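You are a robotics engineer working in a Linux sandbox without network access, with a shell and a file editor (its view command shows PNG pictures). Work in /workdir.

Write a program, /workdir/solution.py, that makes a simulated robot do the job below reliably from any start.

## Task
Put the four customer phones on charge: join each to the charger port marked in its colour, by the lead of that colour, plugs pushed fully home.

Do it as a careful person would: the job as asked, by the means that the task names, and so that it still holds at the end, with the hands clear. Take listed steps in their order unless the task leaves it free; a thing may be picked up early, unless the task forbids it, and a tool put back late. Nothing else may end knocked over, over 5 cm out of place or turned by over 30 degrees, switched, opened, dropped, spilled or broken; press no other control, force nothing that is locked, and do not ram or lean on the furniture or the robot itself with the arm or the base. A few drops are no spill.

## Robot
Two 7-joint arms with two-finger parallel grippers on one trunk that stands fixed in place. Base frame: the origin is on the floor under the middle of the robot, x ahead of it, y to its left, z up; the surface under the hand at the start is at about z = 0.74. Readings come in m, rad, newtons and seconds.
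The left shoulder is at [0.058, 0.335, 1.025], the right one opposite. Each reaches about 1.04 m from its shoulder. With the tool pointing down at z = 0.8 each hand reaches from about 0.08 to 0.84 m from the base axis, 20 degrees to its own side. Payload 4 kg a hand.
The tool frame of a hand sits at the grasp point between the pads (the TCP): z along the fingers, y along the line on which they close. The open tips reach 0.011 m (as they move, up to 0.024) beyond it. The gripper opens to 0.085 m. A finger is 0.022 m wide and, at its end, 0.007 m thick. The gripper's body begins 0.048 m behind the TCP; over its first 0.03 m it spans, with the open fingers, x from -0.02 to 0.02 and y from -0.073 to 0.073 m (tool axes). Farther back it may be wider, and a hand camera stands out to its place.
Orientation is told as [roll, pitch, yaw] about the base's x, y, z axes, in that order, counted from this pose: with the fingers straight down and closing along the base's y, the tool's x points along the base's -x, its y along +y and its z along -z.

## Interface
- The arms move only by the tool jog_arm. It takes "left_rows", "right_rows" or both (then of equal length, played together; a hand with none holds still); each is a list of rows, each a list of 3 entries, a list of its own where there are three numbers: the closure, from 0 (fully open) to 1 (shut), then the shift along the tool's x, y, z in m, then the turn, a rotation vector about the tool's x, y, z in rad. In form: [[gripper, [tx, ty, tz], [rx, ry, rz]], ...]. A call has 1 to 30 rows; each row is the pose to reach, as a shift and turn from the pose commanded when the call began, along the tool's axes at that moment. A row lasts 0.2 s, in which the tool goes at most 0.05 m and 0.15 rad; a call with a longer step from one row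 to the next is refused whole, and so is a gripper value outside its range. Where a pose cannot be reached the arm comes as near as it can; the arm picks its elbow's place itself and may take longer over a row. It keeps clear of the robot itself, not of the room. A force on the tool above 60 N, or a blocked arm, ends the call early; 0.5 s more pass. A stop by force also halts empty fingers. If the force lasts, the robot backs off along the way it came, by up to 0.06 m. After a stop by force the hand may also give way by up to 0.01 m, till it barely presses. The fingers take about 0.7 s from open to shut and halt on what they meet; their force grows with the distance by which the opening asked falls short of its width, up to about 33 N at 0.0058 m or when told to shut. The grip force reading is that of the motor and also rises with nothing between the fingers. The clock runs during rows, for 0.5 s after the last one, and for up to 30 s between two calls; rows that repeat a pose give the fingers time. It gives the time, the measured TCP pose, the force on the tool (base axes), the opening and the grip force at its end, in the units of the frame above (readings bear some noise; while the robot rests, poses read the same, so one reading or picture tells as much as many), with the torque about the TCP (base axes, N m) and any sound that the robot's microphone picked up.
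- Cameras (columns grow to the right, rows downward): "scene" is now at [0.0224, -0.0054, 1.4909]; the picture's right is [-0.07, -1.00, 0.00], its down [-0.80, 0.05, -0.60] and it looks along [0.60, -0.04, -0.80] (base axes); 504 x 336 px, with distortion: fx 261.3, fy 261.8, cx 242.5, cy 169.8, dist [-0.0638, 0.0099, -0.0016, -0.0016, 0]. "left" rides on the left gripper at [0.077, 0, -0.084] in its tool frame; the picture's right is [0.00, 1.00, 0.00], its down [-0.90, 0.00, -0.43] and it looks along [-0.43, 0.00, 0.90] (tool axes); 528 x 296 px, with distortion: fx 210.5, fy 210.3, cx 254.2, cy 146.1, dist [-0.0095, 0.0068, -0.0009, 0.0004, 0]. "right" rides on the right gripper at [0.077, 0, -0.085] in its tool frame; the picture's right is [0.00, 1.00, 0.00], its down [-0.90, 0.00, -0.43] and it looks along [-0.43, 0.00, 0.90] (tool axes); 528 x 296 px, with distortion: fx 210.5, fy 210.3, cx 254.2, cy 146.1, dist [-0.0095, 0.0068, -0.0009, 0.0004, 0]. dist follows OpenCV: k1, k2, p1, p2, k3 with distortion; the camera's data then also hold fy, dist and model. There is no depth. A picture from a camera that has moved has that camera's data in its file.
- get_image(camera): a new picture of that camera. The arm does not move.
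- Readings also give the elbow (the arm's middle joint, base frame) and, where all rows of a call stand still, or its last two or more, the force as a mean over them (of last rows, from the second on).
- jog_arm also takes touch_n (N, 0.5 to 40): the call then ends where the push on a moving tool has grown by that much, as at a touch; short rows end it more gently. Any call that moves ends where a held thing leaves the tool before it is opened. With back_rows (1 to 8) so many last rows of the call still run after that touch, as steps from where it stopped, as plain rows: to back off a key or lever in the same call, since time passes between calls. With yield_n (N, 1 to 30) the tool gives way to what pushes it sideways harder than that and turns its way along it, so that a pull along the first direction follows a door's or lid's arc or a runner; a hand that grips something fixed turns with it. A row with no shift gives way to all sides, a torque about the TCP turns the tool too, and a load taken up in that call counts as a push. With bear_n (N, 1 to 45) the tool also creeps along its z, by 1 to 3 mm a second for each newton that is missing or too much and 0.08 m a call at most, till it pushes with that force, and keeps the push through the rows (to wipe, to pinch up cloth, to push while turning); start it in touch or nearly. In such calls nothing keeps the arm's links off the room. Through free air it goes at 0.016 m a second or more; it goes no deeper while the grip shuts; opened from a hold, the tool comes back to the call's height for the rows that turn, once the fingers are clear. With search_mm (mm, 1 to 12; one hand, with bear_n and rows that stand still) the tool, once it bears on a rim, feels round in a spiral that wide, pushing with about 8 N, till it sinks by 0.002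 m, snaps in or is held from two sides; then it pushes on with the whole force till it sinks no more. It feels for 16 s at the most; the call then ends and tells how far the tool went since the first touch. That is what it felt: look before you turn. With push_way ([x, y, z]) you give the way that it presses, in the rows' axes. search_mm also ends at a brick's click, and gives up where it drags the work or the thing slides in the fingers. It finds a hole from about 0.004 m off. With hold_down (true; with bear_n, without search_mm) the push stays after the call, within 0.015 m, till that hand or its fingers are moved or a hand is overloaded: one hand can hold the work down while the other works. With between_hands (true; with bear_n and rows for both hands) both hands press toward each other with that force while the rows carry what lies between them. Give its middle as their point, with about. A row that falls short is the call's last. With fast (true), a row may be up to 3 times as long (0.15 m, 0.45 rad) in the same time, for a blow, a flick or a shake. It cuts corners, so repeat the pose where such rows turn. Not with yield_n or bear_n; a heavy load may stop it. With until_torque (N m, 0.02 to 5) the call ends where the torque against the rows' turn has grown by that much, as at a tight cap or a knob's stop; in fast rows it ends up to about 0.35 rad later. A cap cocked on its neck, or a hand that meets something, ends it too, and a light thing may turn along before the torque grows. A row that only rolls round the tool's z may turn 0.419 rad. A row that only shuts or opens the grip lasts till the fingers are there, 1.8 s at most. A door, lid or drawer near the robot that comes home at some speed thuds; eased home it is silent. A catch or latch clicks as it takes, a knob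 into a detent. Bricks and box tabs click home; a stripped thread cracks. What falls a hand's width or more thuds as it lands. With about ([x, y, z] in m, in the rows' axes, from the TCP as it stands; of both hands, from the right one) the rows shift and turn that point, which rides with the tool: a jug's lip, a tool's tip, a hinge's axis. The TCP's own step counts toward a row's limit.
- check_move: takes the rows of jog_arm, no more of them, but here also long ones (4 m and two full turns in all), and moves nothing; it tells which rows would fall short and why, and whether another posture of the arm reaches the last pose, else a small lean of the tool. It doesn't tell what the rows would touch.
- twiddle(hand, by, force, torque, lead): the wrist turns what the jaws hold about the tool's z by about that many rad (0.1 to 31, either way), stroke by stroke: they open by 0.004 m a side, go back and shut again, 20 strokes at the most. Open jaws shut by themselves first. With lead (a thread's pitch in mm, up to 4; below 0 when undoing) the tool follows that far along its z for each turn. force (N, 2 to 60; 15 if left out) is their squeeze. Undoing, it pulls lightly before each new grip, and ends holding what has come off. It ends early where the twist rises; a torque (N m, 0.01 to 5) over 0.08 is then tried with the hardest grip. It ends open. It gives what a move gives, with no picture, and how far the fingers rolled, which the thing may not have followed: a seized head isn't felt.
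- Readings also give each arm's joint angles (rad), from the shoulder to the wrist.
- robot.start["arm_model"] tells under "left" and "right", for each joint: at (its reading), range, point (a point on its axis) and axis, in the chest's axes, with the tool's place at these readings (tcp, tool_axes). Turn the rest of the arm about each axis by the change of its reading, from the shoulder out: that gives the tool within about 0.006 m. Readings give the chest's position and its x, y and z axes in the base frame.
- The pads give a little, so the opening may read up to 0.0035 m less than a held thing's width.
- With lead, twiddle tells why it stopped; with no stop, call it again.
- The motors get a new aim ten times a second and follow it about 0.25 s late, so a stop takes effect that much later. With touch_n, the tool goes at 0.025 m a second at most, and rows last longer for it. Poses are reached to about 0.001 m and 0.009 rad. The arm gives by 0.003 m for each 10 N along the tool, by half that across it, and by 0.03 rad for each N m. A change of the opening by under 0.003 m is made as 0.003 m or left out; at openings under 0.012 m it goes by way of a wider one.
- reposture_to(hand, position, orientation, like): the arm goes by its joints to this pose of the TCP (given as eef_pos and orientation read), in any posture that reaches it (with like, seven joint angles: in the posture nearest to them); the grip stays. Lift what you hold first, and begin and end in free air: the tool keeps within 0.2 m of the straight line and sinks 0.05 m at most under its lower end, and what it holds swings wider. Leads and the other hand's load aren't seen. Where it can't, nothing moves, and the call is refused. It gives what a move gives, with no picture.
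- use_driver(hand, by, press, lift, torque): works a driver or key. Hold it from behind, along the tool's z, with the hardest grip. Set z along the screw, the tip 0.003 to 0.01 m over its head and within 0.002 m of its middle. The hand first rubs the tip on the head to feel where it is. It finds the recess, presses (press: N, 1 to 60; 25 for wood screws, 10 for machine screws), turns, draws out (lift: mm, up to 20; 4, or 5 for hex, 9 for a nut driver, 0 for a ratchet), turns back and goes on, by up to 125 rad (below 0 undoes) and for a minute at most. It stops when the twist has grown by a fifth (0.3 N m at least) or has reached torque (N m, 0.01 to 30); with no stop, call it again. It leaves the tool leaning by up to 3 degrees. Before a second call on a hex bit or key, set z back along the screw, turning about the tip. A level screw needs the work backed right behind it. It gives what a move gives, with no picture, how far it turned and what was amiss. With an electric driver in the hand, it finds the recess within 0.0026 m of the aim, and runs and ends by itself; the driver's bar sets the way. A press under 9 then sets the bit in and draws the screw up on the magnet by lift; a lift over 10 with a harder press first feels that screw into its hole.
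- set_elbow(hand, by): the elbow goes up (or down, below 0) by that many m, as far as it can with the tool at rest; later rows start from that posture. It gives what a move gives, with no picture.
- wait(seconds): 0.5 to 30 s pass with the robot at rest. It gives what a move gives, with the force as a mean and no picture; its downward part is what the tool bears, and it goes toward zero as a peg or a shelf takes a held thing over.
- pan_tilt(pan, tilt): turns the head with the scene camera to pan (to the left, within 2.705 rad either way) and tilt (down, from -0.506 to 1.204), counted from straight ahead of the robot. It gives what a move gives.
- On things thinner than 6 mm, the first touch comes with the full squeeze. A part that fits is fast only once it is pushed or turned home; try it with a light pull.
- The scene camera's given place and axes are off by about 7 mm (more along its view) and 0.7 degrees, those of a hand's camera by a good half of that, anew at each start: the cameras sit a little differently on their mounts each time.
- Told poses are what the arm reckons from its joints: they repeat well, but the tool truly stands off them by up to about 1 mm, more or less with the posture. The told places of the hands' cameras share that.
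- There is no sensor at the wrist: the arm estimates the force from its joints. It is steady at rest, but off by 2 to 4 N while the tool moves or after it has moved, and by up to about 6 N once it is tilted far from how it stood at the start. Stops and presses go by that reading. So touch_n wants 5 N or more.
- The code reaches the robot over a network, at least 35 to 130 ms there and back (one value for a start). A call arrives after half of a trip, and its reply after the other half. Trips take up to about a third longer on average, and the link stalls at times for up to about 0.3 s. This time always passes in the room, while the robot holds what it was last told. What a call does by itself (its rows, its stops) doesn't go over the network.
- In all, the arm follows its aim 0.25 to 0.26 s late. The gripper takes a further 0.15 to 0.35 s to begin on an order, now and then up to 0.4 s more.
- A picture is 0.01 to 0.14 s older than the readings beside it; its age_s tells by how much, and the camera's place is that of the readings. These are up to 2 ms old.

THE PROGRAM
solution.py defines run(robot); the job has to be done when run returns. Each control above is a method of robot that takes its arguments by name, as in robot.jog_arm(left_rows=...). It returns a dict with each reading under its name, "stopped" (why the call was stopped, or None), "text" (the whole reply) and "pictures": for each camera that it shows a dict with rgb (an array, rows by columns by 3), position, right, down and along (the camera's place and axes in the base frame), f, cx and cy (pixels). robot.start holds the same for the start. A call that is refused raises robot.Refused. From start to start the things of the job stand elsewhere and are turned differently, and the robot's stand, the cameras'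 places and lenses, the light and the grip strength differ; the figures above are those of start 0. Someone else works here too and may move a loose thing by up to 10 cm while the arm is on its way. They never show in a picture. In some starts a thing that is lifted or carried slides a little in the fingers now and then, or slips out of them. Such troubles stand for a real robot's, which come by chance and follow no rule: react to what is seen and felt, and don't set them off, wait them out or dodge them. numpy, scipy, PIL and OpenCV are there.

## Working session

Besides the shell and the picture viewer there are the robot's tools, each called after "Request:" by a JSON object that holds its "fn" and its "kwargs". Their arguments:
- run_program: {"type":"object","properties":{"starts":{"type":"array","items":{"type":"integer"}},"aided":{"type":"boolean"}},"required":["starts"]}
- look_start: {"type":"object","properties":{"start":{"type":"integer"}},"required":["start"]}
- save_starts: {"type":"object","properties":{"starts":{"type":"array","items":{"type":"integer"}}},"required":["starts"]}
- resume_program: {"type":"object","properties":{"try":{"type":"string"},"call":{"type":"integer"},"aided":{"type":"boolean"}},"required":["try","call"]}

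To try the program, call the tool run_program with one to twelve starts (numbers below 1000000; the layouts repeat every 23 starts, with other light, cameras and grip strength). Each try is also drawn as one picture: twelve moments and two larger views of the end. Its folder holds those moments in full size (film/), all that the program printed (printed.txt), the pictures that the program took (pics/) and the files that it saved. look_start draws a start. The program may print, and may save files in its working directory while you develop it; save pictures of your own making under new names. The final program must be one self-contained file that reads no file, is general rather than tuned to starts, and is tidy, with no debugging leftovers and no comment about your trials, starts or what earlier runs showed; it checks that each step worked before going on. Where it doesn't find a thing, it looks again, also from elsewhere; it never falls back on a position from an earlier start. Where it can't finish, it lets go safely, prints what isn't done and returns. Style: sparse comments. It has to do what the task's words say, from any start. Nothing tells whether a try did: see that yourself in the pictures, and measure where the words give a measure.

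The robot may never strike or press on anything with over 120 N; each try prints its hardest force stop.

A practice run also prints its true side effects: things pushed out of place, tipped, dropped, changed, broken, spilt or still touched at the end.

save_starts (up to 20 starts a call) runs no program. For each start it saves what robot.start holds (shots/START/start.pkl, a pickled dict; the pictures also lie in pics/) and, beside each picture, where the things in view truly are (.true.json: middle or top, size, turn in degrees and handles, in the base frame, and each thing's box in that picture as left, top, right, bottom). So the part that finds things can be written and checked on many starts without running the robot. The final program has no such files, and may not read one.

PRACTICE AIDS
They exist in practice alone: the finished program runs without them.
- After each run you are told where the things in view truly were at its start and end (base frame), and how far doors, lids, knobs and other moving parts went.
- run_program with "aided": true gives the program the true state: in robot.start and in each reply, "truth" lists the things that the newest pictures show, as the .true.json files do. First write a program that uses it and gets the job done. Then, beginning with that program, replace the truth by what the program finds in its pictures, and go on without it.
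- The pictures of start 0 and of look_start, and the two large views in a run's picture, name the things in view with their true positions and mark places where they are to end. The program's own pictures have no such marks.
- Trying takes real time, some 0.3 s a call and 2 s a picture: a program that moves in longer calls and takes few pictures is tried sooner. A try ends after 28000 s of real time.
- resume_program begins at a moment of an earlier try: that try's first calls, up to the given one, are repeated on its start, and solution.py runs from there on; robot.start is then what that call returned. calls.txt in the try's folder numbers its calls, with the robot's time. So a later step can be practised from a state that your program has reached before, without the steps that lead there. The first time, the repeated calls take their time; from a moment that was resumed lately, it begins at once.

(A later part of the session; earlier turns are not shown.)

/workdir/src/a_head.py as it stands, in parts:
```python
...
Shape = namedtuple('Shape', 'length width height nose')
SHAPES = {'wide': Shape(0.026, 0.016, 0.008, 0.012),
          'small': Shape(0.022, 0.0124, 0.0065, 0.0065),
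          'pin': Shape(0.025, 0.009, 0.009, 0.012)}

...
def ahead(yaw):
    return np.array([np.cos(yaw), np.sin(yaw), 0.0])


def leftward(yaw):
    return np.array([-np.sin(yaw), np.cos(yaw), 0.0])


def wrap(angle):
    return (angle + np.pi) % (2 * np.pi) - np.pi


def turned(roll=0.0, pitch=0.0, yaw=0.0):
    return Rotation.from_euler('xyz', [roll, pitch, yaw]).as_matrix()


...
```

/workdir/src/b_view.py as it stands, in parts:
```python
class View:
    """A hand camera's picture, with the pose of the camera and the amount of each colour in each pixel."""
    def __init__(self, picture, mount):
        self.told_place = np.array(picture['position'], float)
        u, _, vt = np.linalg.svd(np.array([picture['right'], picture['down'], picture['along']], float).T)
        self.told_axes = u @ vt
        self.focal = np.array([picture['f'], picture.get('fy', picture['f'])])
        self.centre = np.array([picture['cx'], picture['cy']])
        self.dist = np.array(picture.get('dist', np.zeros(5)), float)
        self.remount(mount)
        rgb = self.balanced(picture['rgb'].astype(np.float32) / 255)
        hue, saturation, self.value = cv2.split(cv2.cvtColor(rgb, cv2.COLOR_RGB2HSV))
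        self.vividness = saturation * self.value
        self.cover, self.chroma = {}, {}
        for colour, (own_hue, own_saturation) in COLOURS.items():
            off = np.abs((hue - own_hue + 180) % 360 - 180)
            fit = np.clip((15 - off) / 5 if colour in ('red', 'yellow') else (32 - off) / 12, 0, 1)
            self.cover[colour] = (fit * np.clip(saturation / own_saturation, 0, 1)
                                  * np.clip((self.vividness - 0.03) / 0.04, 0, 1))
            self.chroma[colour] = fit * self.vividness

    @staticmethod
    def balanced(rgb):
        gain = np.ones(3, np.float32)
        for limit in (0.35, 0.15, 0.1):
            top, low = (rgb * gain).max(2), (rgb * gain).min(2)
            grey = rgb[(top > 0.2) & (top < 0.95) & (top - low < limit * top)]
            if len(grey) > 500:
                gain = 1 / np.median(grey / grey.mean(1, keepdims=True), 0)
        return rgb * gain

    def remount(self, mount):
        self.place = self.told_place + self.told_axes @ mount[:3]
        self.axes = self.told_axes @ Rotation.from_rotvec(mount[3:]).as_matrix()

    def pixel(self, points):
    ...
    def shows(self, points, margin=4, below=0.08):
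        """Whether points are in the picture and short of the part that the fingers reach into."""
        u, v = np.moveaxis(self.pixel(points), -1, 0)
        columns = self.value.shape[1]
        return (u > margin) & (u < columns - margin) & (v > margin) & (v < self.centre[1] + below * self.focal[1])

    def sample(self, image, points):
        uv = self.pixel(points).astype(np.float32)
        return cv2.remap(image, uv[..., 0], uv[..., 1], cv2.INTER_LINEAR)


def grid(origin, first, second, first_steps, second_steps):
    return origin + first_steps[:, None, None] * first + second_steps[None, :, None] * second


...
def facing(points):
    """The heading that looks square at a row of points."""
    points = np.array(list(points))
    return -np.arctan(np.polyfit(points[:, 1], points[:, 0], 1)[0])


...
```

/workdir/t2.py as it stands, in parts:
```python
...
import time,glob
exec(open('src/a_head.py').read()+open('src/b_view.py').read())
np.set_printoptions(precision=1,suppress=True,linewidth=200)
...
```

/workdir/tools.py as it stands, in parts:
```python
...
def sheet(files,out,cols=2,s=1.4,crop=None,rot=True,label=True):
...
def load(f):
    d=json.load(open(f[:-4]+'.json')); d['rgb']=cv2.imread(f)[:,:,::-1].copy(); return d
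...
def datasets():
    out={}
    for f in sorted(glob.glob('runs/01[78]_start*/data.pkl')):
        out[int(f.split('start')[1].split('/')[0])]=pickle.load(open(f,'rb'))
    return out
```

```bash
cd /workdir; cat > src/c_plug.py <<'EOF'
CORNERS = np.array(list(itertools.product((-0.5, 0.5), repeat=3)))


class Plug:
    """A plug's body: pose is its middle, then roll, pitch and heading; the nose points along its x."""

    def __init__(self, colour, kind, pose, misfit=0.0):
        self.colour, self.kind, self.pose, self.misfit = colour, kind, np.array(pose, float), misfit
        self.shape = SHAPES[kind]
        self.place, self.yaw = self.pose[:3], wrap(self.pose[5])
        self.axes = turned(*self.pose[3:])

    def point(self, forward, left=0.0):
        return self.place + np.multiply.outer(forward, self.axes[:, 0]) + np.multiply.outer(left, leftward(self.yaw))

    def outline(self, view, pixels):
        """Signed distance of pixels from the outline of the body, and from that of its tail."""
        length, width, height, _ = self.shape
        distances = []
        for box in (CORNERS * [length, width, height],
                    CORNERS * [0.02, 0.0042, 0.0042] * np.where(CORNERS[:, :1] > 0, 1, [1, 0.7, 0.7])
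                    - [length / 2 + 0.01, 0, 0]):
            uv = view.pixel(self.place + box @ self.axes.T)
            uv = uv[cv2.convexHull(uv.astype(np.float32), returnPoints=False)[:, 0]]
            normal = (np.roll(uv, -1, 0) - uv) @ [[0, -1], [1, 0]]
            normal /= np.linalg.norm(normal, axis=1, keepdims=True) + 1e-9
            distances.append((pixels @ normal.T - (uv * normal).sum(1)).max(1))
        return distances

    def window(self, view, margin=0.005):
        """Pixels round the body, how much of the plug's colour they hold and how far they can be trusted."""
        scale = view.focal[0] / ((self.place - view.place) @ view.axes[:, 2])
        reach = np.arange(-int(0.035 * scale), int(0.035 * scale))
        pixels = np.stack(np.meshgrid(reach, reach), -1).reshape(-1, 2) + view.pixel(self.place).astype(int)
        pixels = pixels[((pixels >= 0) & (pixels < view.value.shape[::-1])).all(1)]
        pixels = pixels[self.outline(view, pixels)[0] < margin * scale + 1]
        u, v = pixels.T
        return pixels, view.cover[self.colour][v, u], 1 - view.foreign(self.colour)[v, u]

    def fitted(self, views, slack):
        """The pose that best explains the views; slack says how far each part of the pose may stray."""
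        slack = np.array(slack)
        free = np.flatnonzero(slack)
        plug = self
        for _ in range(2):
            windows = [(view, *plug.window(view)) for view in views]

            def posed(x):
                pose = self.pose.copy()
                pose[free] += x * slack[free]
                return Plug(self.colour, self.kind, pose)

            def errors(x):
                trial = posed(x)
                return np.concatenate(
                    [trust * (0.5 - 0.5 * np.tanh(np.minimum(*trial.outline(view, pixels)) / 1.2) - cover)
                     for view, pixels, cover, trust in windows] + [0.2 * x])

            x = least_squares(errors, (plug.pose - self.pose)[free] / slack[free], loss='soft_l1', f_scale=0.3,
                              diff_step=None, max_nfev=15, ftol=1e-3).x
            plug = posed(x)
        plug.misfit = np.mean(errors(x) ** 2) / np.mean(np.concatenate([w[3] for w in windows]))
        return plug


class TableMap:
    """The table from above, a millimetre a cell, with the amount of each colour on it."""

    def __init__(self, views, station, table_z):
        self.views, self.station, self.table_z = views, station, table_z
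        self.origin = np.array([*station.middle[:2], table_z + 0.003]) + station.axes @ [-0.3, -0.4, 0]
        plane = grid(self.origin, station.axes[:, 0], station.axes[:, 1],
                     np.arange(380) * 0.001, np.arange(800) * 0.001)
        on_table = station.room(plane) > 0.002
        weights = [view.shows(plane) * on_table / np.linalg.norm(plane - view.place, axis=2) ** 4 for view in views]
        self.seen = sum(weights) > 0
        self.cover, self.anywhere = {}, {}
        for colour in COLOURS:
            layers = [view.sample(view.cover[colour], plane) for view in views]
            self.cover[colour] = sum(w * layer for w, layer in zip(weights, layers)) / (sum(weights) + 1e-9)
            self.anywhere[colour] = np.max([(w > 0) * layer for w, layer in zip(weights, layers)], 0) > 0.45

    def at(self, layer, points):
        cells = np.rint((points - self.origin) @ self.station.axes[:, :2] / 0.001).astype(int)
        return layer[np.clip(cells[..., 0], 0, layer.shape[0] - 1), np.clip(cells[..., 1], 0, layer.shape[1] - 1)]

    def candidates(self, colour, count=4):
        """Places and headings where a thin cable ends in a thick body."""
        cover = self.cover[colour]
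        thick = ndimage.distance_transform_edt(cover > 0.4)[::2, ::2]
        cells = np.argwhere((thick > 2.9) & (thick < 13)) * 2
        places = self.origin + cells * 0.001 @ self.station.axes[:, :2].T
        inside = [(x, y) for x in range(-10, 11, 4) for y in (-3, 0, 3)] + [(x, 0) for x in range(-26, -11, 2)]
        outside = ([(x, y) for x in (19, 22, 25) for y in range(-6, 7, 3)]
                   + [(x, y) for x in range(-12, 13, 6) for y in (-14, 14)]
                   + [(x, y) for x in (-20, -23, -26) for y in (-7, 7)])
        headings = np.radians(np.arange(0, 360, 8))
        scores = np.zeros((len(places), len(headings)))
        for k, yaw in enumerate(headings):
            for sign, spots in ((1, inside), (-1, outside)):
                offsets = np.array(spots) * 0.001 @ [ahead(yaw), leftward(yaw)]
                scores[:, k] += sign * self.at(cover, places[:, None] + offsets).mean(1)
        found = []
        while len(found) < count and scores.size and scores.max() > 0.35:
            i, k = np.unravel_index(np.argmax(scores), scores.shape)
            found.append((places[i], headings[k]))
            scores[np.linalg.norm(places - places[i], axis=1) < 0.016] = 0
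        return found

    def plugs(self, colour, kinds):
        """The loose plugs of one lead, by kind."""
        trials = []
        for place, yaw in self.candidates(colour):
            views = sorted((view for view in self.views if view.shows(place, 12)),
                           key=lambda view: np.linalg.norm(view.place - place))[:3]
            for kind, on_edge in itertools.product(kinds, (False, True)):
                if views and not (on_edge and kind == 'pin'):
                    z = self.table_z + (SHAPES[kind].width if on_edge else SHAPES[kind].height) / 2
                    guess = Plug(colour, kind, [*place[:2], z, on_edge * np.pi / 2, 0, yaw])
                    trials.append(guess.fitted(views, [0.005, 0.005, 0.0003, 0, 0, 0.2]))
        found = {}
        for plug in sorted(trials, key=lambda plug: plug.misfit):
            if (plug.misfit < 0.07 and plug.kind not in found
                    and all(np.linalg.norm(plug.place - other.place) > 0.009 for other in found.values())):
                found[plug.kind] = plug
        self.trials = trials
        return found


class Station:
    """Where the charger and the phones' shelf stand."""

    def __init__(self, ports):
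        sockets = np.array([ports[colour, 'charger'] for colour in COLOURS])
        phones = np.array([ports[colour, 'phone'] for colour in COLOURS])
        self.middle, self.yaw = sockets.mean(0), facing(sockets)
        self.axes = turned(yaw=self.yaw)
        sockets, phones = ((row - self.middle) @ self.axes for row in (sockets, phones))
        self.blocks = [(0, sockets[:, 1].min() - 0.027, sockets[:, 1].max() + 0.027),
                       (phones[:, 0].min() - 0.012, phones[:, 1].min() - 0.05, phones[:, 1].max() + 0.05)]

    def room(self, points):
        """How far points on the table are from the charger and the shelf."""
        x, y, _ = np.moveaxis((points - self.middle) @ self.axes, -1, 0)
        return np.min([np.max([front - x, right - y, y - left], 0) for front, right, left in self.blocks], 0)


EOF
python - <<'EOF'
s=open('/workdir/src/b_view.py').read()
s=s.replace('''    def remount(''','''    def foreign(self, colour):
        """Pixels where another lead may hide this one."""
        if colour not in self.hidden:
            others = np.max([self.cover[other] for other in COLOURS if other != colour], 0)
            self.hidden[colour] = ndimage.binary_dilation(others > 0.4) & (self.cover[colour] < 0.6)
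        return self.hidden[colour]

    def remount(''').replace("self.cover, self.chroma = {}, {}","self.cover, self.chroma, self.hidden = {}, {}, {}")
open('/workdir/src/b_view.py','w').write(s)
EOF
cat > t6.py <<'EOF'
from tools import *
import time
exec(''.join(open(f).read() for f in sorted(glob.glob('src/[abc]_*.py'))))
np.set_printoptions(precision=1,suppress=True,linewidth=200)
TR={('blue','charger'):(.6584,.094,.759),('red','charger'):(.6584,.0313,.759),('yellow','charger'):(.6584,-.0313,.759),('green','charger'):(.6584,-.094,.759),
    ('red','phone'):(.7222,.141,.795),('blue','phone'):(.7222,.047,.7975),('green','phone'):(.7222,-.047,.795),('yellow','phone'):(.7222,-.141,.798)}
KIND=dict(red='small',green='small',blue='pin',yellow='pin'); OFF=dict(wide=.002,small=.003,pin=.0004)
if __name__=='__main__':
  D=datasets(); M=pickle.load(open('mounts.pkl','rb')); ims=[]
  for s,d in D.items():
    st=Station({k:np.array(p)+[0,d['y0'],0] for k,p in TR.items()}); t=time.time()
    vs=[View(e['pic'],M[s,e['side']]) for e in d['log'] if e['tag'] in('s0','s1','station')]
    m=TableMap(vs,st,.74); out=[]; rest=[]
    for c in COLOURS:
        f=m.plugs(c,('wide',KIND[c]))
        for k in ('wide',KIND[c]):
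            T=d['seen'][f'{c} {k} plug']; yaw=np.radians(T['yaw']+90); cen=np.array(T['centre'])+OFF[k]*ahead(yaw)
            if k not in f: out.append(f'{c} {k} MISSING'); continue
            p=f[k]; e=(p.place-cen)@turned(yaw=yaw)*1000
            out.append('%4.1f %4.1f %2.0f %2.0f%s'%(e[0],e[1],np.degrees(wrap(p.yaw-yaw)),p.misfit*1000,'E' if p.pose[3] else ' '))
        rest.append(min([p.misfit for p in m.trials if p not in f.values()]+[1])*1000)
    print('%2d'%s,'|'.join(out),np.array(rest).astype(int),'%.1f'%(time.time()-t))
    im=np.full(m.seen.shape+(3,),90.)+60*m.seen[...,None]
    for c,bgr in dict(red=(0,0,255),yellow=(0,255,255),green=(0,200,0),blue=(255,60,0)).items():
        a=m.cover[c][...,None]; im=im*(1-a)+a*np.array(bgr)
    ims.append(im.astype(np.uint8)[60:,50:-50])
  sheet(ims,'v/a.png',cols=2,s=1)
EOF
python t6.py
```

```text
 1 -1.8 -0.3  0 18 |-2.8 -0.4  0 18 |-2.3 -0.8 -0 12 |-3.6 -0.7 -0 14 |-2.2 -0.6 -0 18 |-2.5 -0.9 -1 27 |-2.5 -0.5 -0 10 |-3.9 -0.4 -0 13  [29 48 29 41] 4.3
 4 -3.3 -0.3  0 11 |-3.4 -0.5 -1 11 |-3.5 -0.4 -0 14 |-3.9 -0.6  1 14 |green wide MISSING|-4.7 51.2 -0 21 |-3.2  0.4 -1  8 |-4.3 -0.1 -1  8  [30 47 31 33] 4.4
10 -3.1 -0.7 -0 16 |-3.0 -0.6  0 19 |-2.4 -0.5  1 17 |-3.5 -0.8  1 11 |-3.3 -1.2 -2 40 |-3.6 -1.0 -2 35 |-2.6 -1.1 -1 11 |-4.5 -0.9 -1 12  [22 27 35 41] 4.8
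14 -2.7  0.9  0 10 |-2.0  1.1  0 15 |-2.6  1.0 -1 10 |-4.3  1.2 -0 13 |-3.1  1.2  1 27 |-2.7  1.4  0 22 |-2.9  0.6 -0  6 |-4.3  1.3 -1  7  [27 19 43 31] 5.4
15 -2.6  0.3 -0 15 |-4.6  0.3  0 18E|-3.8  0.7 -0 18 |-5.7  1.4  1 15 |-3.3  0.0 -0 33 |-4.5  1.0  1 29E|-4.9  0.3 -1 15 |-5.1  0.3 -1 16  [21 35 30 36] 4.9
16 -2.7 -0.6  0 16 |-3.3 -0.9  0 16 |-3.4 -1.0 -0 15 |-5.4 -0.9 -0 13 |-2.9 -0.2  1 12 |-2.9 -0.0  0 17 |-3.7 -1.5  0 13 |-5.7 -1.1 -1 13  [29 29 32 28] 4.8
19 -4.2 -0.2 -0 16 |-4.0  0.1  1 16 |-4.2 -0.4 -0 11 |-5.6 -0.2 -0 13 |-1.9 -0.2  0 22 |-2.5 -0.5 -0 28 |-4.2  0.4 -1  9 |-3.4 -1.0 -1 11  [36 33 32 37] 3.6
21 -2.3 -0.3 -0 15 |-2.1 -0.6  0 13 |-2.1 -0.4  0 15 |-3.2 -0.2 -1 22 |-2.3 -0.2  1 19 |-2.3  0.0  0 25 |-2.2 -0.3 -0  9 |-3.9 -0.0 -1  9  [37 42 31 23] 5.6
 7 -2.8  0.1  0 10 |-2.2  0.6  0 12 |-1.4 -0.4 -1  7 |-2.9 -0.4 -1 11 |-3.0 -0.2  1 19 |-2.3  0.2  0 19 |-1.4 -0.6 -1  7 |-3.6 -0.8 -1  7  [38 37 37 39] 4.8
 8 -1.8 -0.1 -0 11 |-1.3 -0.3  0 13 |-1.4 -0.9 -0 12 |-3.6 -0.6 -0 11 |-1.4  0.1 -1 18 |-1.8 -0.7  1 19 |-2.2 -0.6 -0  7 |-4.4 -1.0 -1  8  [24 43 28 49] 5.1
```

View /workdir/v/a.png

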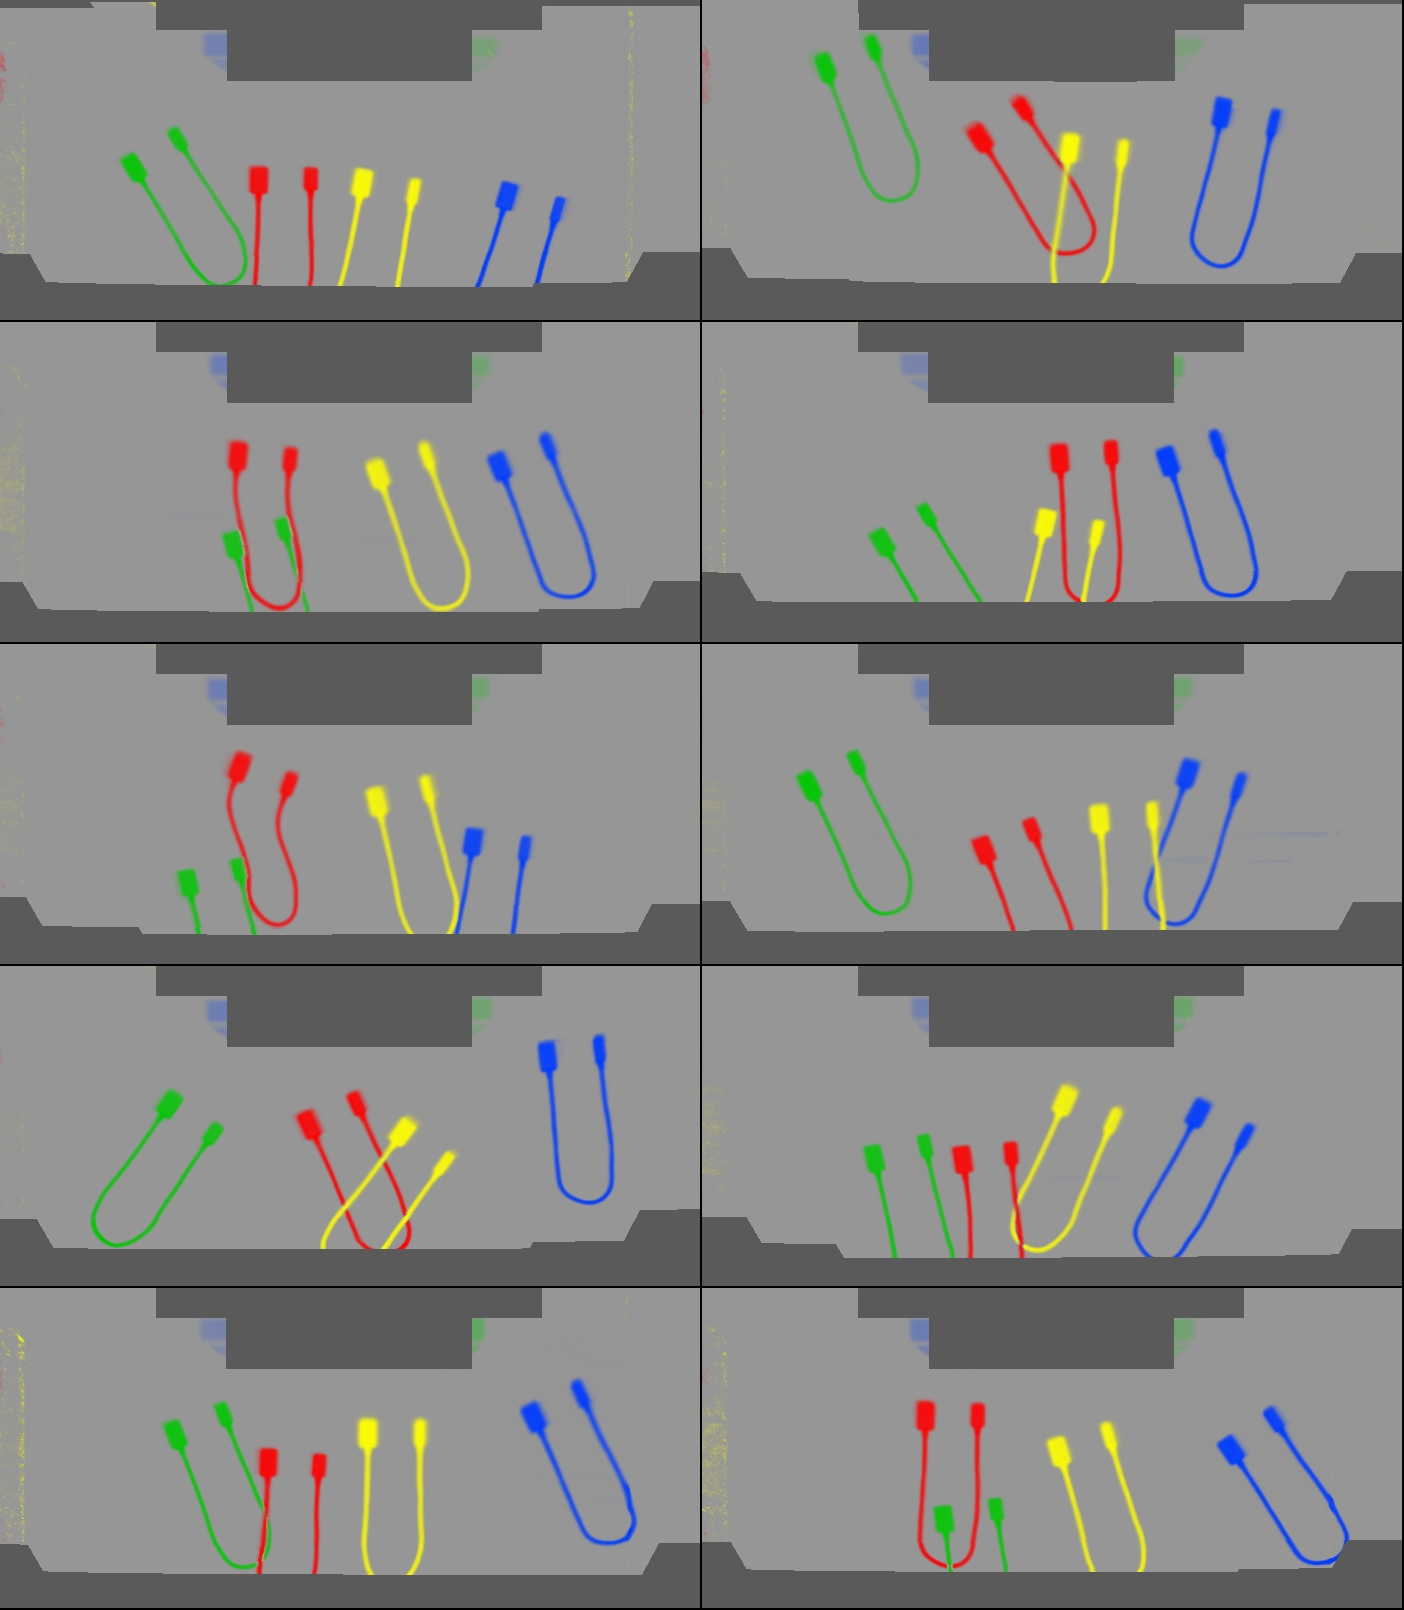

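```bash
cd /workdir; cat > t7.py <<'EOF'
from t6 import *
D=datasets(); M=pickle.load(open('mounts.pkl','rb')); ims=[]
for s in (16,19):
  d=D[s]
  for e in d['log']:
    if e['tag'][0]!='h': continue
    _,c,k,_=e['tag'].split(); T=d['seen'][e['tag'][2:]]; yaw=np.radians(T['yaw']+90); v=View(e['pic'],M[s,e['side']])
    o=np.array([*T['centre'][:2],.74+SHAPES[k].height])
    pl=grid(o,-ahead(yaw),-leftward(yaw),np.arange(-.03,.045,.0002),np.arange(-.016,.016,.0002))
    im=v.sample(e['pic']['rgb'][:,:,::-1].copy(),pl); cv=cv2.cvtColor((v.sample(v.cover[c],pl)*255).astype(np.uint8),8)
    for r in range(0,375,50): im[r,:10]=255
    im[150,:25]=255
    ims.append(np.hstack([im,cv]))
sheet(ims[:10],'v/a.png',cols=5,s=1,rot=False)
EOF
python t7.py
```

```text
(no output)
```

View /workdir/v/a.png

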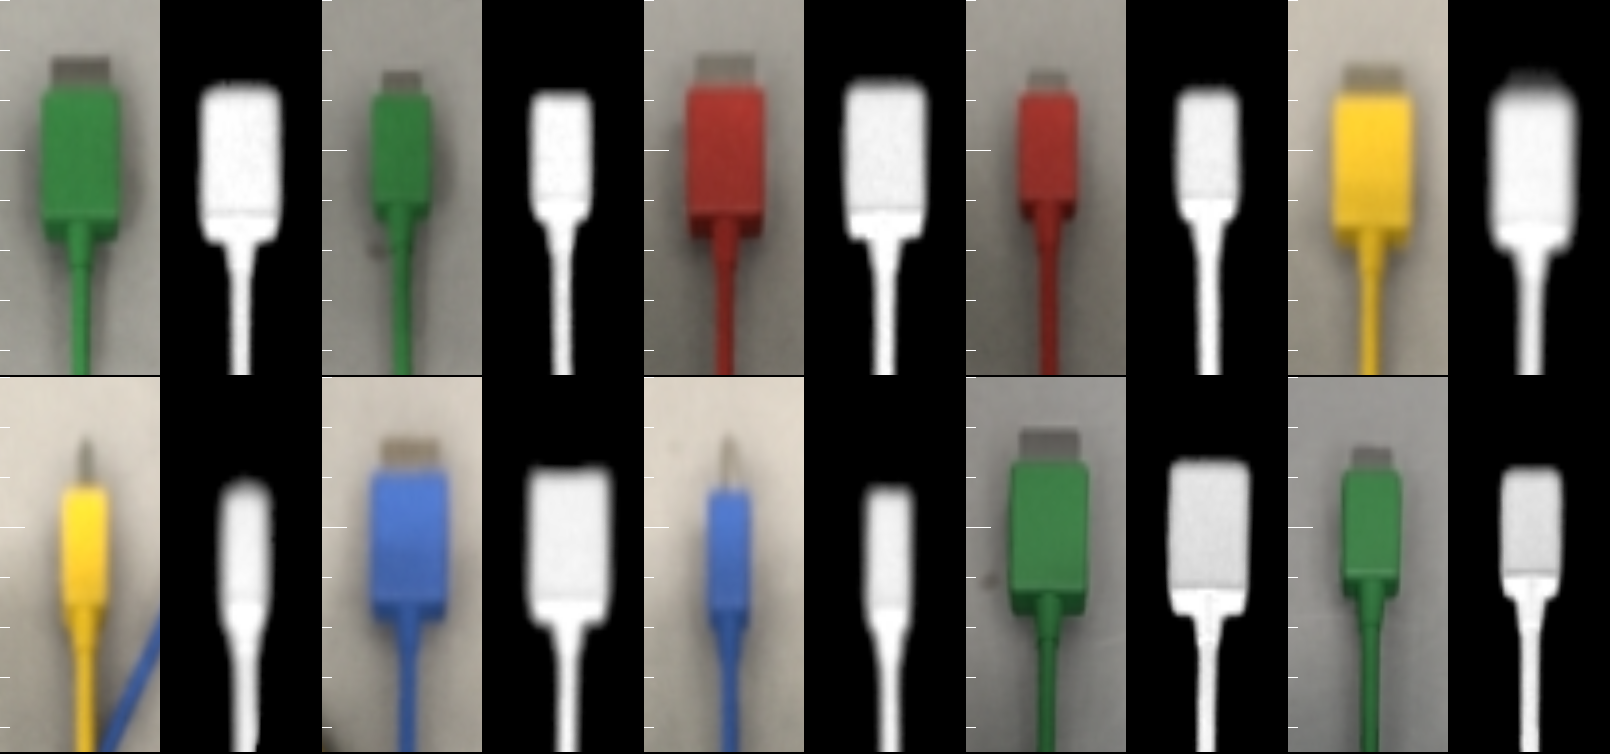

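```bash
cd /workdir; python - <<'EOF'
s=open('src/a_head.py').read()
s=s.replace("0.008, 0.012)","0.008, 0.009)").replace("0.0065, 0.0065)","0.0065, 0.006)").replace("Shape(0.025, 0.009, 0.009, 0.012)","Shape(0.024, 0.009, 0.009, 0.014)")
open('src/a_head.py','w').write(s)
s=open('t6.py').read()
s=s.replace("wide=.002,small=.003,pin=.0004","wide=-.0005,small=.001,pin=-.003")
open('t6.py','w').write(s)
s=open('src/c_plug.py').read()
s=s.replace('''        pixels = pixels[self.outline(view, pixels)[0] < margin * scale + 1]
        u, v = pixels.T
        return pixels, view.cover[self.colour][v, u], 1 - view.foreign(self.colour)[v, u]
''','''        pixels = pixels[self.outline(view, pixels)[0] < margin * scale + 1]
        u, v = pixels.T
        cover = view.cover[self.colour][v, u]
        full = np.clip(np.percentile(np.append(cover, 0), 88), 0.6, 1)
        return pixels, np.minimum(cover / full, 1), 1.0 - view.foreign(self.colour)[v, u]
''')
a=s.index("        slack = np.array(slack)"); b=s.index("class TableMap")
s=s[:a]+'''        slack = np.array(slack)
        free = np.flatnonzero(slack)
        x = np.zeros(len(free) + 1)

        def posed(x):
            pose = self.pose.copy()
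            pose[free] += x[1:] * slack[free]
            return Plug(self.colour, self.kind, pose)

        def errors(x):
            trial, spread = posed(x), 0.4 + 0.3 * np.tanh(x[0])
            drawn = [0.5 - 0.5 * np.tanh((np.minimum(*trial.outline(view, pixels)) - spread) / 1.1)
                     for view, pixels, _, _ in windows]
            return np.concatenate([(d - cover) * trust for d, (_, _, cover, trust) in zip(drawn, windows)] + [0.3 * x])

        for _ in range(2):
            windows = [(view, *posed(x).window(view)) for view in views]
            x = least_squares(errors, x, loss='soft_l1', f_scale=0.3, max_nfev=15, ftol=1e-3).x
        plug = posed(x)
        plug.misfit = np.sum(errors(x) ** 2) / max(1, sum((cover * trust).sum() for _, _, cover, trust in windows))
        plug.spread = x[0]
        return plug


'''+s[b:]
s=s.replace("plug.misfit < 0.07","plug.misfit < 0.15")
open('src/c_plug.py','w').write(s)
EOF
python t6.py; cat > t8.py <<'EOF'
from t6 import *
D=datasets(); M=pickle.load(open('mounts.pkl','rb')); R={}
for s,d in D.items():
  sv={side:[View(e['pic'],M[s,side]) for e in d['log'] if e['tag'] in('s0','s1','station') and e['side']==side] for side in('left','right')}
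  for e in d['log']:
    if e['tag'][0]!='h': continue
    _,c,k,_=e['tag'].split(); T=d['seen'][e['tag'][2:]]; yaw=np.radians(T['yaw']+90); v=View(e['pic'],M[s,e['side']])
    cen=np.array([*T['centre'][:2],.74+SHAPES[k].height/2])+OFF[k]*ahead(yaw); g=Plug(c,k,[*cen,0,0,yaw])
    p=g.fitted([v],[.005,.005,0,0,0,.2]); q=p.fitted([v]+[w for w in sv[e['side']] if w.shows(cen,12)],[.005,.005,.002,.15,.1,.2])
    r=[*((p.place-cen)@g.axes*1000)[:2],np.degrees(p.yaw-yaw),p.misfit*1000,p.spread,*((q.place-cen)@g.axes*1000),*np.degrees(q.pose[3:5]),q.misfit*1000]
    R.setdefault((c,k),[]).append(r)
    if T['tilt']!=90 or p.misfit>.03: print(s,c,k,T['tilt'],T['foot_top_z'],np.array(r))
for k,r in R.items(): print(k,len(r),np.median(r,0),np.std(r,0))
EOF
python t8.py
```

```text
 1  0.7 -0.3  0 30 |-0.8 -0.4  0 41 | 0.2 -0.9 -0 22 | 0.0 -0.7 -0 33 |green wide MISSING|-1.4 51.5 -0 31 | 0.0 -0.5 -0 15 |-0.1 -0.4 -0 30  [ 46 100  38 126] 5.6
 4 -0.8 -0.3  0 23 |-1.4 -0.6 -1 29 |-1.0 -0.4  0 34 |-0.2 -0.6  1 40 |green wide MISSING|-2.8 51.3 -0 31 |-0.6  0.4 -1 20 |-0.6 -0.1 -1 25  [ 40  91  98 105] 5.7
10 -0.7 -0.7  0 20 |-1.0 -0.7  0 39 |-0.1 -0.5  1 23 | 0.3 -0.8  1 21 |green wide MISSING|-3.2 52.5  1 32 |-0.1 -1.1 -1 19 |-0.8 -0.9 -1 26  [32 80 51 99] 6.4
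14 -0.3  0.9  0 18 | 0.0  1.1  0 41 |-0.2  1.0 -1 16 |-0.6  1.2 -0 30 |-0.7  1.2  1 55 |-0.6  1.4  0 47 |-0.4  0.6 -0 15 |-0.6  1.3 -1 19  [ 37 139  60 102] 6.4
15 -0.1  0.2 -0 20 |-1.6  0.2 -0 46 |-1.2  0.6 -0 27 |-2.0  1.4  0 27 |-1.6 -52.4  1 100E|-3.1 52.4 -0 50 |-2.4  0.3 -0 20 |-1.3  0.4 -1 26  [ 29 101  50  99] 5.3
16 -0.2 -0.7  0 22 |-1.2 -0.8  0 32 |-0.8 -1.0 -1 23 |-1.6 -0.9 -0 24 |green wide MISSING|-3.0 51.9 -0 28 |-1.2 -1.5  0 22 |-1.9 -1.1 -0 26  [54 74 33 83] 6.0
19 -1.6 -0.2 -0 26 |-2.0  0.1  1 45 |-1.7 -0.4 -0 24 |-1.9 -0.2 -0 26 |green wide MISSING|-1.2 51.2 -0 32 |-1.7  0.4 -0 23 |-0.3 -0.5 -1 30  [ 53 100  38  80] 4.4
21  0.3 -0.3 -0 17 |-0.1 -0.6  0 30 | 0.4 -0.4  0 20 | 0.5 -0.3 -0 36 | 0.2 -0.2  1 28 |-0.2  0.0  0 42 | 0.3 -0.3 -0 16 |-0.1 -0.0 -1 22  [57 97 43 81] 6.1
 7 -0.3  0.1  0 22 |-0.2  0.6  0 29 | 1.2 -0.5 -1 16 | 0.8 -0.4 -0 27 |green wide MISSING|-2.3 52.3  0 35 | 1.2 -0.6 -1 16 |-0.0 -0.7 -1 19  [63 90 41 93] 5.1
 8  0.7 -0.1 -0 18 | 0.8 -0.3  0 34 | 1.1 -0.9 -0 19 | 0.2 -0.6 -0 21 | 1.1  0.1 -1 29 | 0.2 -0.7  1 45 | 0.3 -0.7 -0 13 |-0.8 -1.0 -1 20  [ 37 111  48 110] 6.1
1 green small 90 [0.74, 0.747] [-0.5 -0.  -0.7 42.7 -2.4 -0.4 -0.5 -0.6 -3.9  0.4 53.5]
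4 green wide 90 [0.74, 0.748] [-2.1 -0.2  0.2 49.9 -2.5 -1.  -0.6 -0.6 -3.9  9.3 38.4]
4 green small 90 [0.74, 0.747] [-1.6  0.3  0.5 67.5 -2.5 -0.9  0.3 -0.   2.5  9.8 64.7]
4 yellow wide 88 [0.74, 0.75] [ 0.2  0.2 -0.1 20.7 -0.2 -0.5  0.1  1.4 -9.7  1.7 20.9]
10 green wide 90 [0.74, 0.748] [-0.2 -0.1  0.3 44.4 -2.3 -1.1 -0.5  0.6 -5.1  2.2 42.9]
10 green small 90 [0.74, 0.747] [-1.2  0.2  1.  63.1 -2.1 -2.1 -0.3  1.1 -3.2  1.2 51.5]
10 red small 90 [0.74, 0.747] [-1.   0.1  0.6 31.1 -2.1 -1.5 -0.3  0.4 -3.9  4.2 32.9]
14 green small 90 [0.74, 0.747] [-0.4  1.9  0.1 42.6 -2.3 -0.5  1.6  0.5  1.8  5.5 45.8]
14 red small 90 [0.74, 0.747] [-0.5  2.   0.  31.6 -2.2 -0.9  1.9  0.9 13.   1.8 31. ]
14 yellow pin 88 [0.74, 0.75] [-1.5  0.9 -0.7 19.9 -0.7 -0.5  1.3 -0.2  8.4  2.7 22.4]
15 green small 90 [0.74, 0.747] [-1.5 -0.2 -1.9 31.6 -0.7 -1.6 -0.3  0.3 -3.   2.2 37.1]
16 green small 90 [0.74, 0.747] [-0.7  0.2 -0.1 37.2 -2.3 -0.1  0.  -0.6 -2.7  6.3 36.8]
16 red small 90 [0.74, 0.747] [-0.3 -0.3  0.2 30.1 -2.  -1.1 -0.3  0.6  8.5  1.2 29.5]
16 yellow pin 87 [0.739, 0.75] [-1.4 -1.  -0.6 23.2 -0.8 -1.7 -0.8  0.9  2.5  3.9 22.4]
19 green small 90 [0.74, 0.747] [-0.4 -0.5 -0.6 40.3 -2.4 -0.2 -0.5 -0.4  2.4  2.6 41.5]
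19 red small 90 [0.74, 0.747] [-0.4 -0.6  0.7 30.3 -2.2 -0.9 -0.8  0.8 13.   1.6 29.8]
19 yellow wide 87 [0.74, 0.75] [-0.8 -0.1  0.  19.5 -1.3 -1.8 -0.2  1.1 -9.2  2.9 18.2]
19 yellow pin 87 [0.739, 0.75] [-1.3 -0.2  0.3 21.6 -1.  -1.8 -0.2  0.5  4.9  3.5 20.1]
21 green small 90 [0.74, 0.747] [ 0.   0.3 -0.1 33.5 -2.4 -0.2  0.1  0.2 -1.2  2.9 38.1]
21 red small 88 [0.74, 0.748] [ 0.2 -0.2 -0.3 27.1 -2.1 -0.  -0.4  0.8 -0.1  4.7 27. ]
7 green small 90 [0.74, 0.747] [ 0.   0.2  0.7 52.6 -2.4  0.3  0.  -0.1 -3.3  5.5 48.3]
7 red wide 88 [0.74, 0.75] [ 0.3 -0.1 -0.2 19.9 -1.7 -0.1  0.1  1.   2.9  5.1 17.6]
8 green wide 87 [0.74, 0.75] [ 1.3  0.3 -0.4 25.6 -2.3  1.   0.3  0.6  3.4  4.9 21.4]
8 green small 90 [0.74, 0.747] [ 0.3 -0.3  0.5 34.1 -2.3  0.3 -0.4  0.1  1.2  2.6 38.3]
('green', 'wide') 10 [ 0.1 -0.   0.1 25.5 -2.3  0.2 -0.2  0.  -2.   3.8 30.9] [0.9 0.6 0.5 9.  0.1 0.8 0.6 0.7 2.9 2.3 6. ]
('green', 'small') 10 [-0.5  0.2  0.  41.5 -2.4 -0.3 -0.2  0.  -2.   2.8 43.7] [ 0.6  0.6  0.8 11.9  0.5  0.7  0.6  0.5  2.5  2.7  8.6]
('red', 'wide') 10 [ 0.1  0.1 -0.1 19.1 -1.9 -0.1 -0.   0.5 -2.1  2.8 18.8] [0.7 0.6 0.3 2.8 0.3 0.6 0.6 0.4 4.  1.4 3.8]
('red', 'small') 10 [-0.4 -0.1  0.1 28.5 -2.1 -0.9 -0.3  0.6  1.4  2.1 29.8] [0.5 0.7 0.5 1.8 0.2 0.7 0.7 0.4 7.1 1.4 3.1]
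('yellow', 'wide') 10 [ 0.1 -0.5 -0.4 19.9 -0.8  0.1 -0.3  0.6 -9.6  0.  19.4] [0.8 0.4 0.5 2.1 0.4 1.1 0.5 0.8 5.2 1.5 4.8]
('yellow', 'pin') 10 [-0.9 -0.2 -0.5 21.4 -0.7  0.1 -0.2  0.   5.1  1.7 22.7] [0.8 0.5 0.4 1.6 0.3 1.2 0.6 0.5 3.1 1.6 8.5]
('blue', 'wide') 10 [ 0.  -0.1 -0.8 18.1 -1.7 -0.1 -0.3  0.5 -1.6  3.3 16.2] [0.7 0.6 0.3 2.5 0.2 0.8 0.6 0.7 2.4 1.6 5.9]
('blue', 'pin') 10 [-0.8 -0.3 -0.7 19.7 -1.4 -0.6 -0.4  0.2 -2.3  1.6 21.5] [0.5 0.7 0.3 1.8 0.4 0.6 0.7 0.7 2.6 2.3 5.9]
```

```bash
cd /workdir; python - <<'EOF'
s=open('src/b_view.py').read()
a=s.index("            self.cover[colour] = (fit"); b=s.index("    @staticmethod")
s=s[:a]+'''            self.chroma[colour] = chroma = fit * self.vividness
            pure = fit * saturation / own_saturation * np.clip((self.vividness - 0.03) / 0.04, 0, 1)
            near_chroma, near_pure = (cv2.dilate(image, np.ones((5, 5))) for image in (chroma, pure))
            blend = chroma / (near_chroma + 1e-3) * np.clip((near_pure - 0.35) / 0.25, 0, 1)
            self.cover[colour] = np.maximum(blend, np.clip((pure - 0.75) / 0.2, 0, 1) * (blend > 0.45))

'''+s[b:]
open('src/b_view.py','w').write(s)
s=open('src/c_plug.py').read()
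s=s.replace('''        cover = view.cover[self.colour][v, u]
        full = np.clip(np.percentile(np.append(cover, 0), 88), 0.6, 1)
        return pixels, np.minimum(cover / full, 1), 1.0''','''        return pixels, view.cover[self.colour][v, u], 1.0''')
s=s.replace("0.4 + 0.3 * np.tanh(x[0])","0.0 + 0.6 * np.tanh(x[0])")
open('src/c_plug.py','w').write(s)
EOF
python t8.py | tail -8; python t7.py
```

```text
('green', 'wide') 10 [ 0.2  0.1 -0.1 16.4 -0.5 -0.3 -0.2  0.8 -2.   1.2 18.6] [0.9 0.7 0.6 4.2 0.3 1.2 0.6 0.8 2.7 1.9 4.6]
('green', 'small') 10 [-0.2  0.2  0.2 24.9 -0.8 -0.4  0.1  0.9 -0.4  2.  26.5] [0.5 0.6 0.7 6.1 0.4 0.9 0.6 0.7 4.2 1.2 6.5]
('red', 'wide') 10 [ 0.2  0.1 -0.1 16.4 -0.3 -0.3 -0.   0.9 -2.7  1.3 18.2] [0.7 0.6 0.3 3.3 0.1 0.6 0.6 0.2 5.1 1.3 3.8]
('red', 'small') 10 [-0.2 -0.   0.2 24.6 -0.6 -0.8 -0.3  1.   2.8  1.  24.5] [0.5 0.7 0.4 3.3 0.1 0.6 0.7 0.2 7.  1.4 4.2]
('yellow', 'wide') 10 [ 0.1 -0.4 -0.4 19.  -0.2  0.1 -0.3  0.7 -4.1  0.1 21.2] [0.8 0.4 0.5 3.3 0.1 1.2 0.5 0.9 5.  1.4 5.1]
('yellow', 'pin') 10 [-0.6 -0.3 -0.4 21.4 -0.2  0.1 -0.2  0.4  5.5  2.1 25. ] [ 0.8  0.5  0.4  3.3  0.1  1.1  0.6  0.7  3.9  1.7 12.2]
('blue', 'wide') 10 [-0.  -0.1 -0.7 16.5 -0.2 -0.4 -0.2  0.8 -2.1  2.1 20. ] [0.7 0.7 0.4 2.4 0.1 0.8 0.6 0.6 4.1 1.2 5.1]
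('blue', 'pin') 10 [-0.7 -0.2 -0.6 24.2 -0.1 -0.7 -0.3  0.3 -2.1  1.5 28.2] [0.5 0.7 0.3 2.2 0.1 0.6 0.7 0.6 2.5 2.2 6.3]
```

View /workdir/v/a.png

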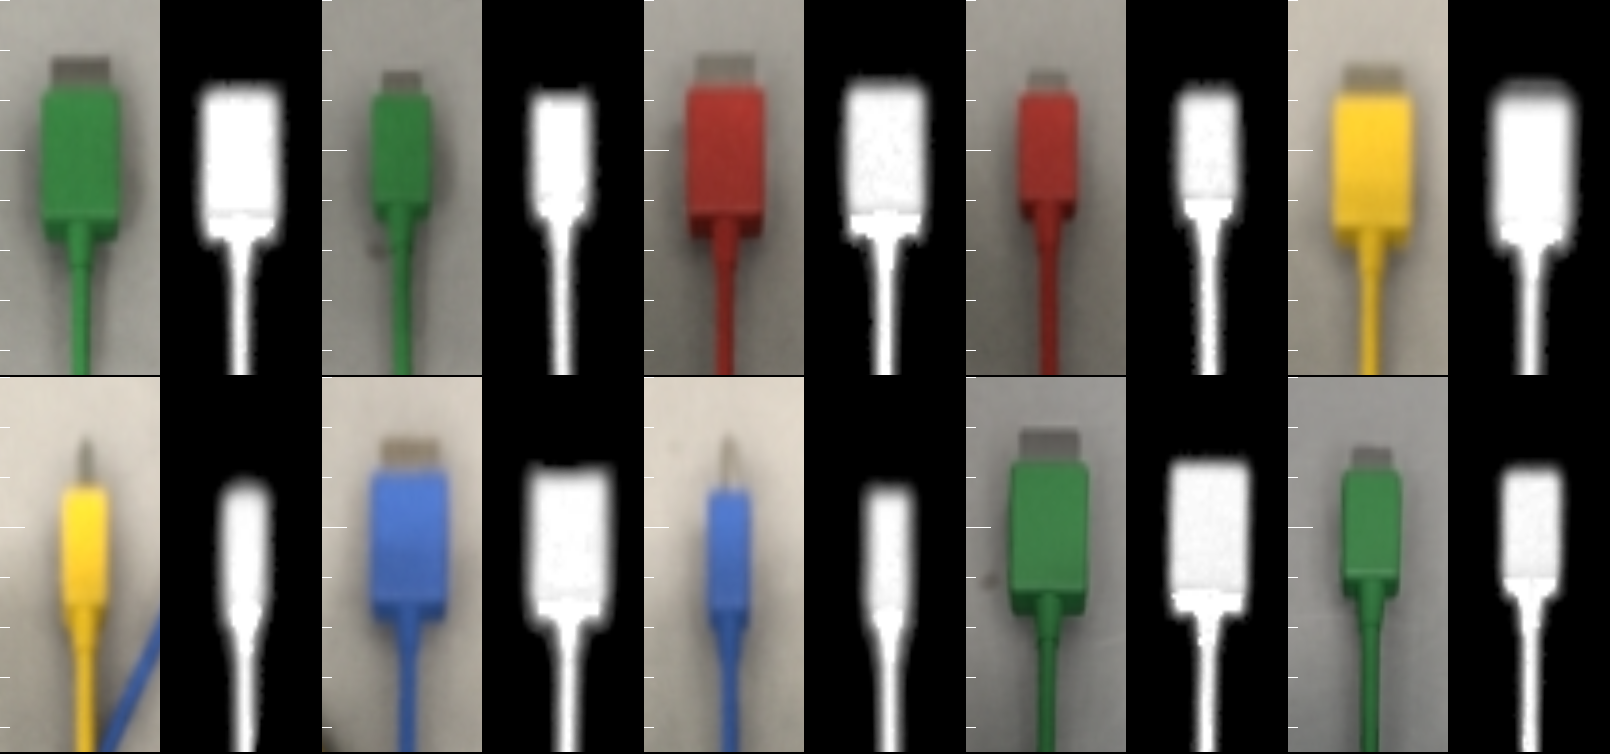

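```bash
cd /workdir; python - <<'EOF'
s=open('src/c_plug.py').read()
s=s.replace('''        for box in (CORNERS * [length, width, height],
                    CORNERS * [0.02, 0.0042, 0.0042] * np.where(CORNERS[:, :1] > 0, 1, [1, 0.7, 0.7])
                    - [length / 2 + 0.01, 0, 0]):
''','''        for box in (CORNERS * (np.array([length, width, height]) - PAR[:3]), tail() - [length / 2, 0, 0]):
''')
s=s.replace('''

class Plug:''','''
PAR=np.array([0.0005,0.0003,0.0005,.0027,.0017,-.1,1.1])
def tail(): return np.array([(x, r * np.cos(a), r * np.sin(a)) for x, r in ((0, PAR[3]), (-0.012, PAR[4]))
                 for a in np.arange(8) * np.pi / 4])


class Plug:''')
s=s.replace("0.0 + 0.6 * np.tanh(x[0])","PAR[5]").replace("- spread) / 1.1)","- spread) / PAR[6])")
open('src/c_plug.py','w').write(s)
EOF
cat > t9.py <<'EOF'
from t6 import *
import t6
D=datasets(); M=pickle.load(open('mounts.pkl','rb')); W={}
for s,d in D.items():
  sv={side:[View(e['pic'],M[s,side]) for e in d['log'] if e['tag'] in('s0','s1') and e['side']==side] for side in('left','right')}
  for e in d['log']:
    if e['tag'][0]!='h': continue
    _,c,k,_=e['tag'].split(); T=d['seen'][e['tag'][2:]]; yaw=np.radians(T['yaw']+90); v=View(e['pic'],M[s,e['side']])
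    if T['tilt']!=90: continue
    cen=np.array([*T['centre'][:2],.74+SHAPES[k].height/2])+OFF[k]*ahead(yaw); g=Plug(c,k,[*cen,0,0,yaw])
    for w in [v]+[w for w in sv[e['side']] if w.shows(cen,12)]:
        p=g.fitted([w],[.005,.005,0,0,0,.2]); win=p.window(w); w2=View.__new__(View); w2.__dict__={a:b for a,b in w.__dict__.items() if a in('place','axes','focal','centre','dist')}
        if p.misfit<.04: W.setdefault(k,[]).append((p,w2,win))
for k,L in W.items():
    def err(x):
        t6.PAR[:]=x*[.001,.001,.001,.001,.001,1,1]
        return np.concatenate([(0.5-0.5*np.tanh((np.minimum(*p.outline(w,px))-x[5])/x[6])-cv)*tr for p,w,(px,cv,tr) in L])
    r=least_squares(err,[.5,.3,.5,2.7,1.7,-.1,1.1],loss='soft_l1',f_scale=.3); print(k,len(L),np.round(r.x*100)/100*10,r.cost)
EOF
python t9.py
```

```text
wide 105 [ 3.8  2.9 10.9 37.8 15.7 -1.4 16.2] 194.82905600144701
small 54 [ 7.8 10.6 13.7 33.9 14.3  0.3 15.2] 79.04219285392199
pin 47 [ 1.2  2.6 20.4 34.8 16.6 -0.4 16.5] 62.24017529512582
```

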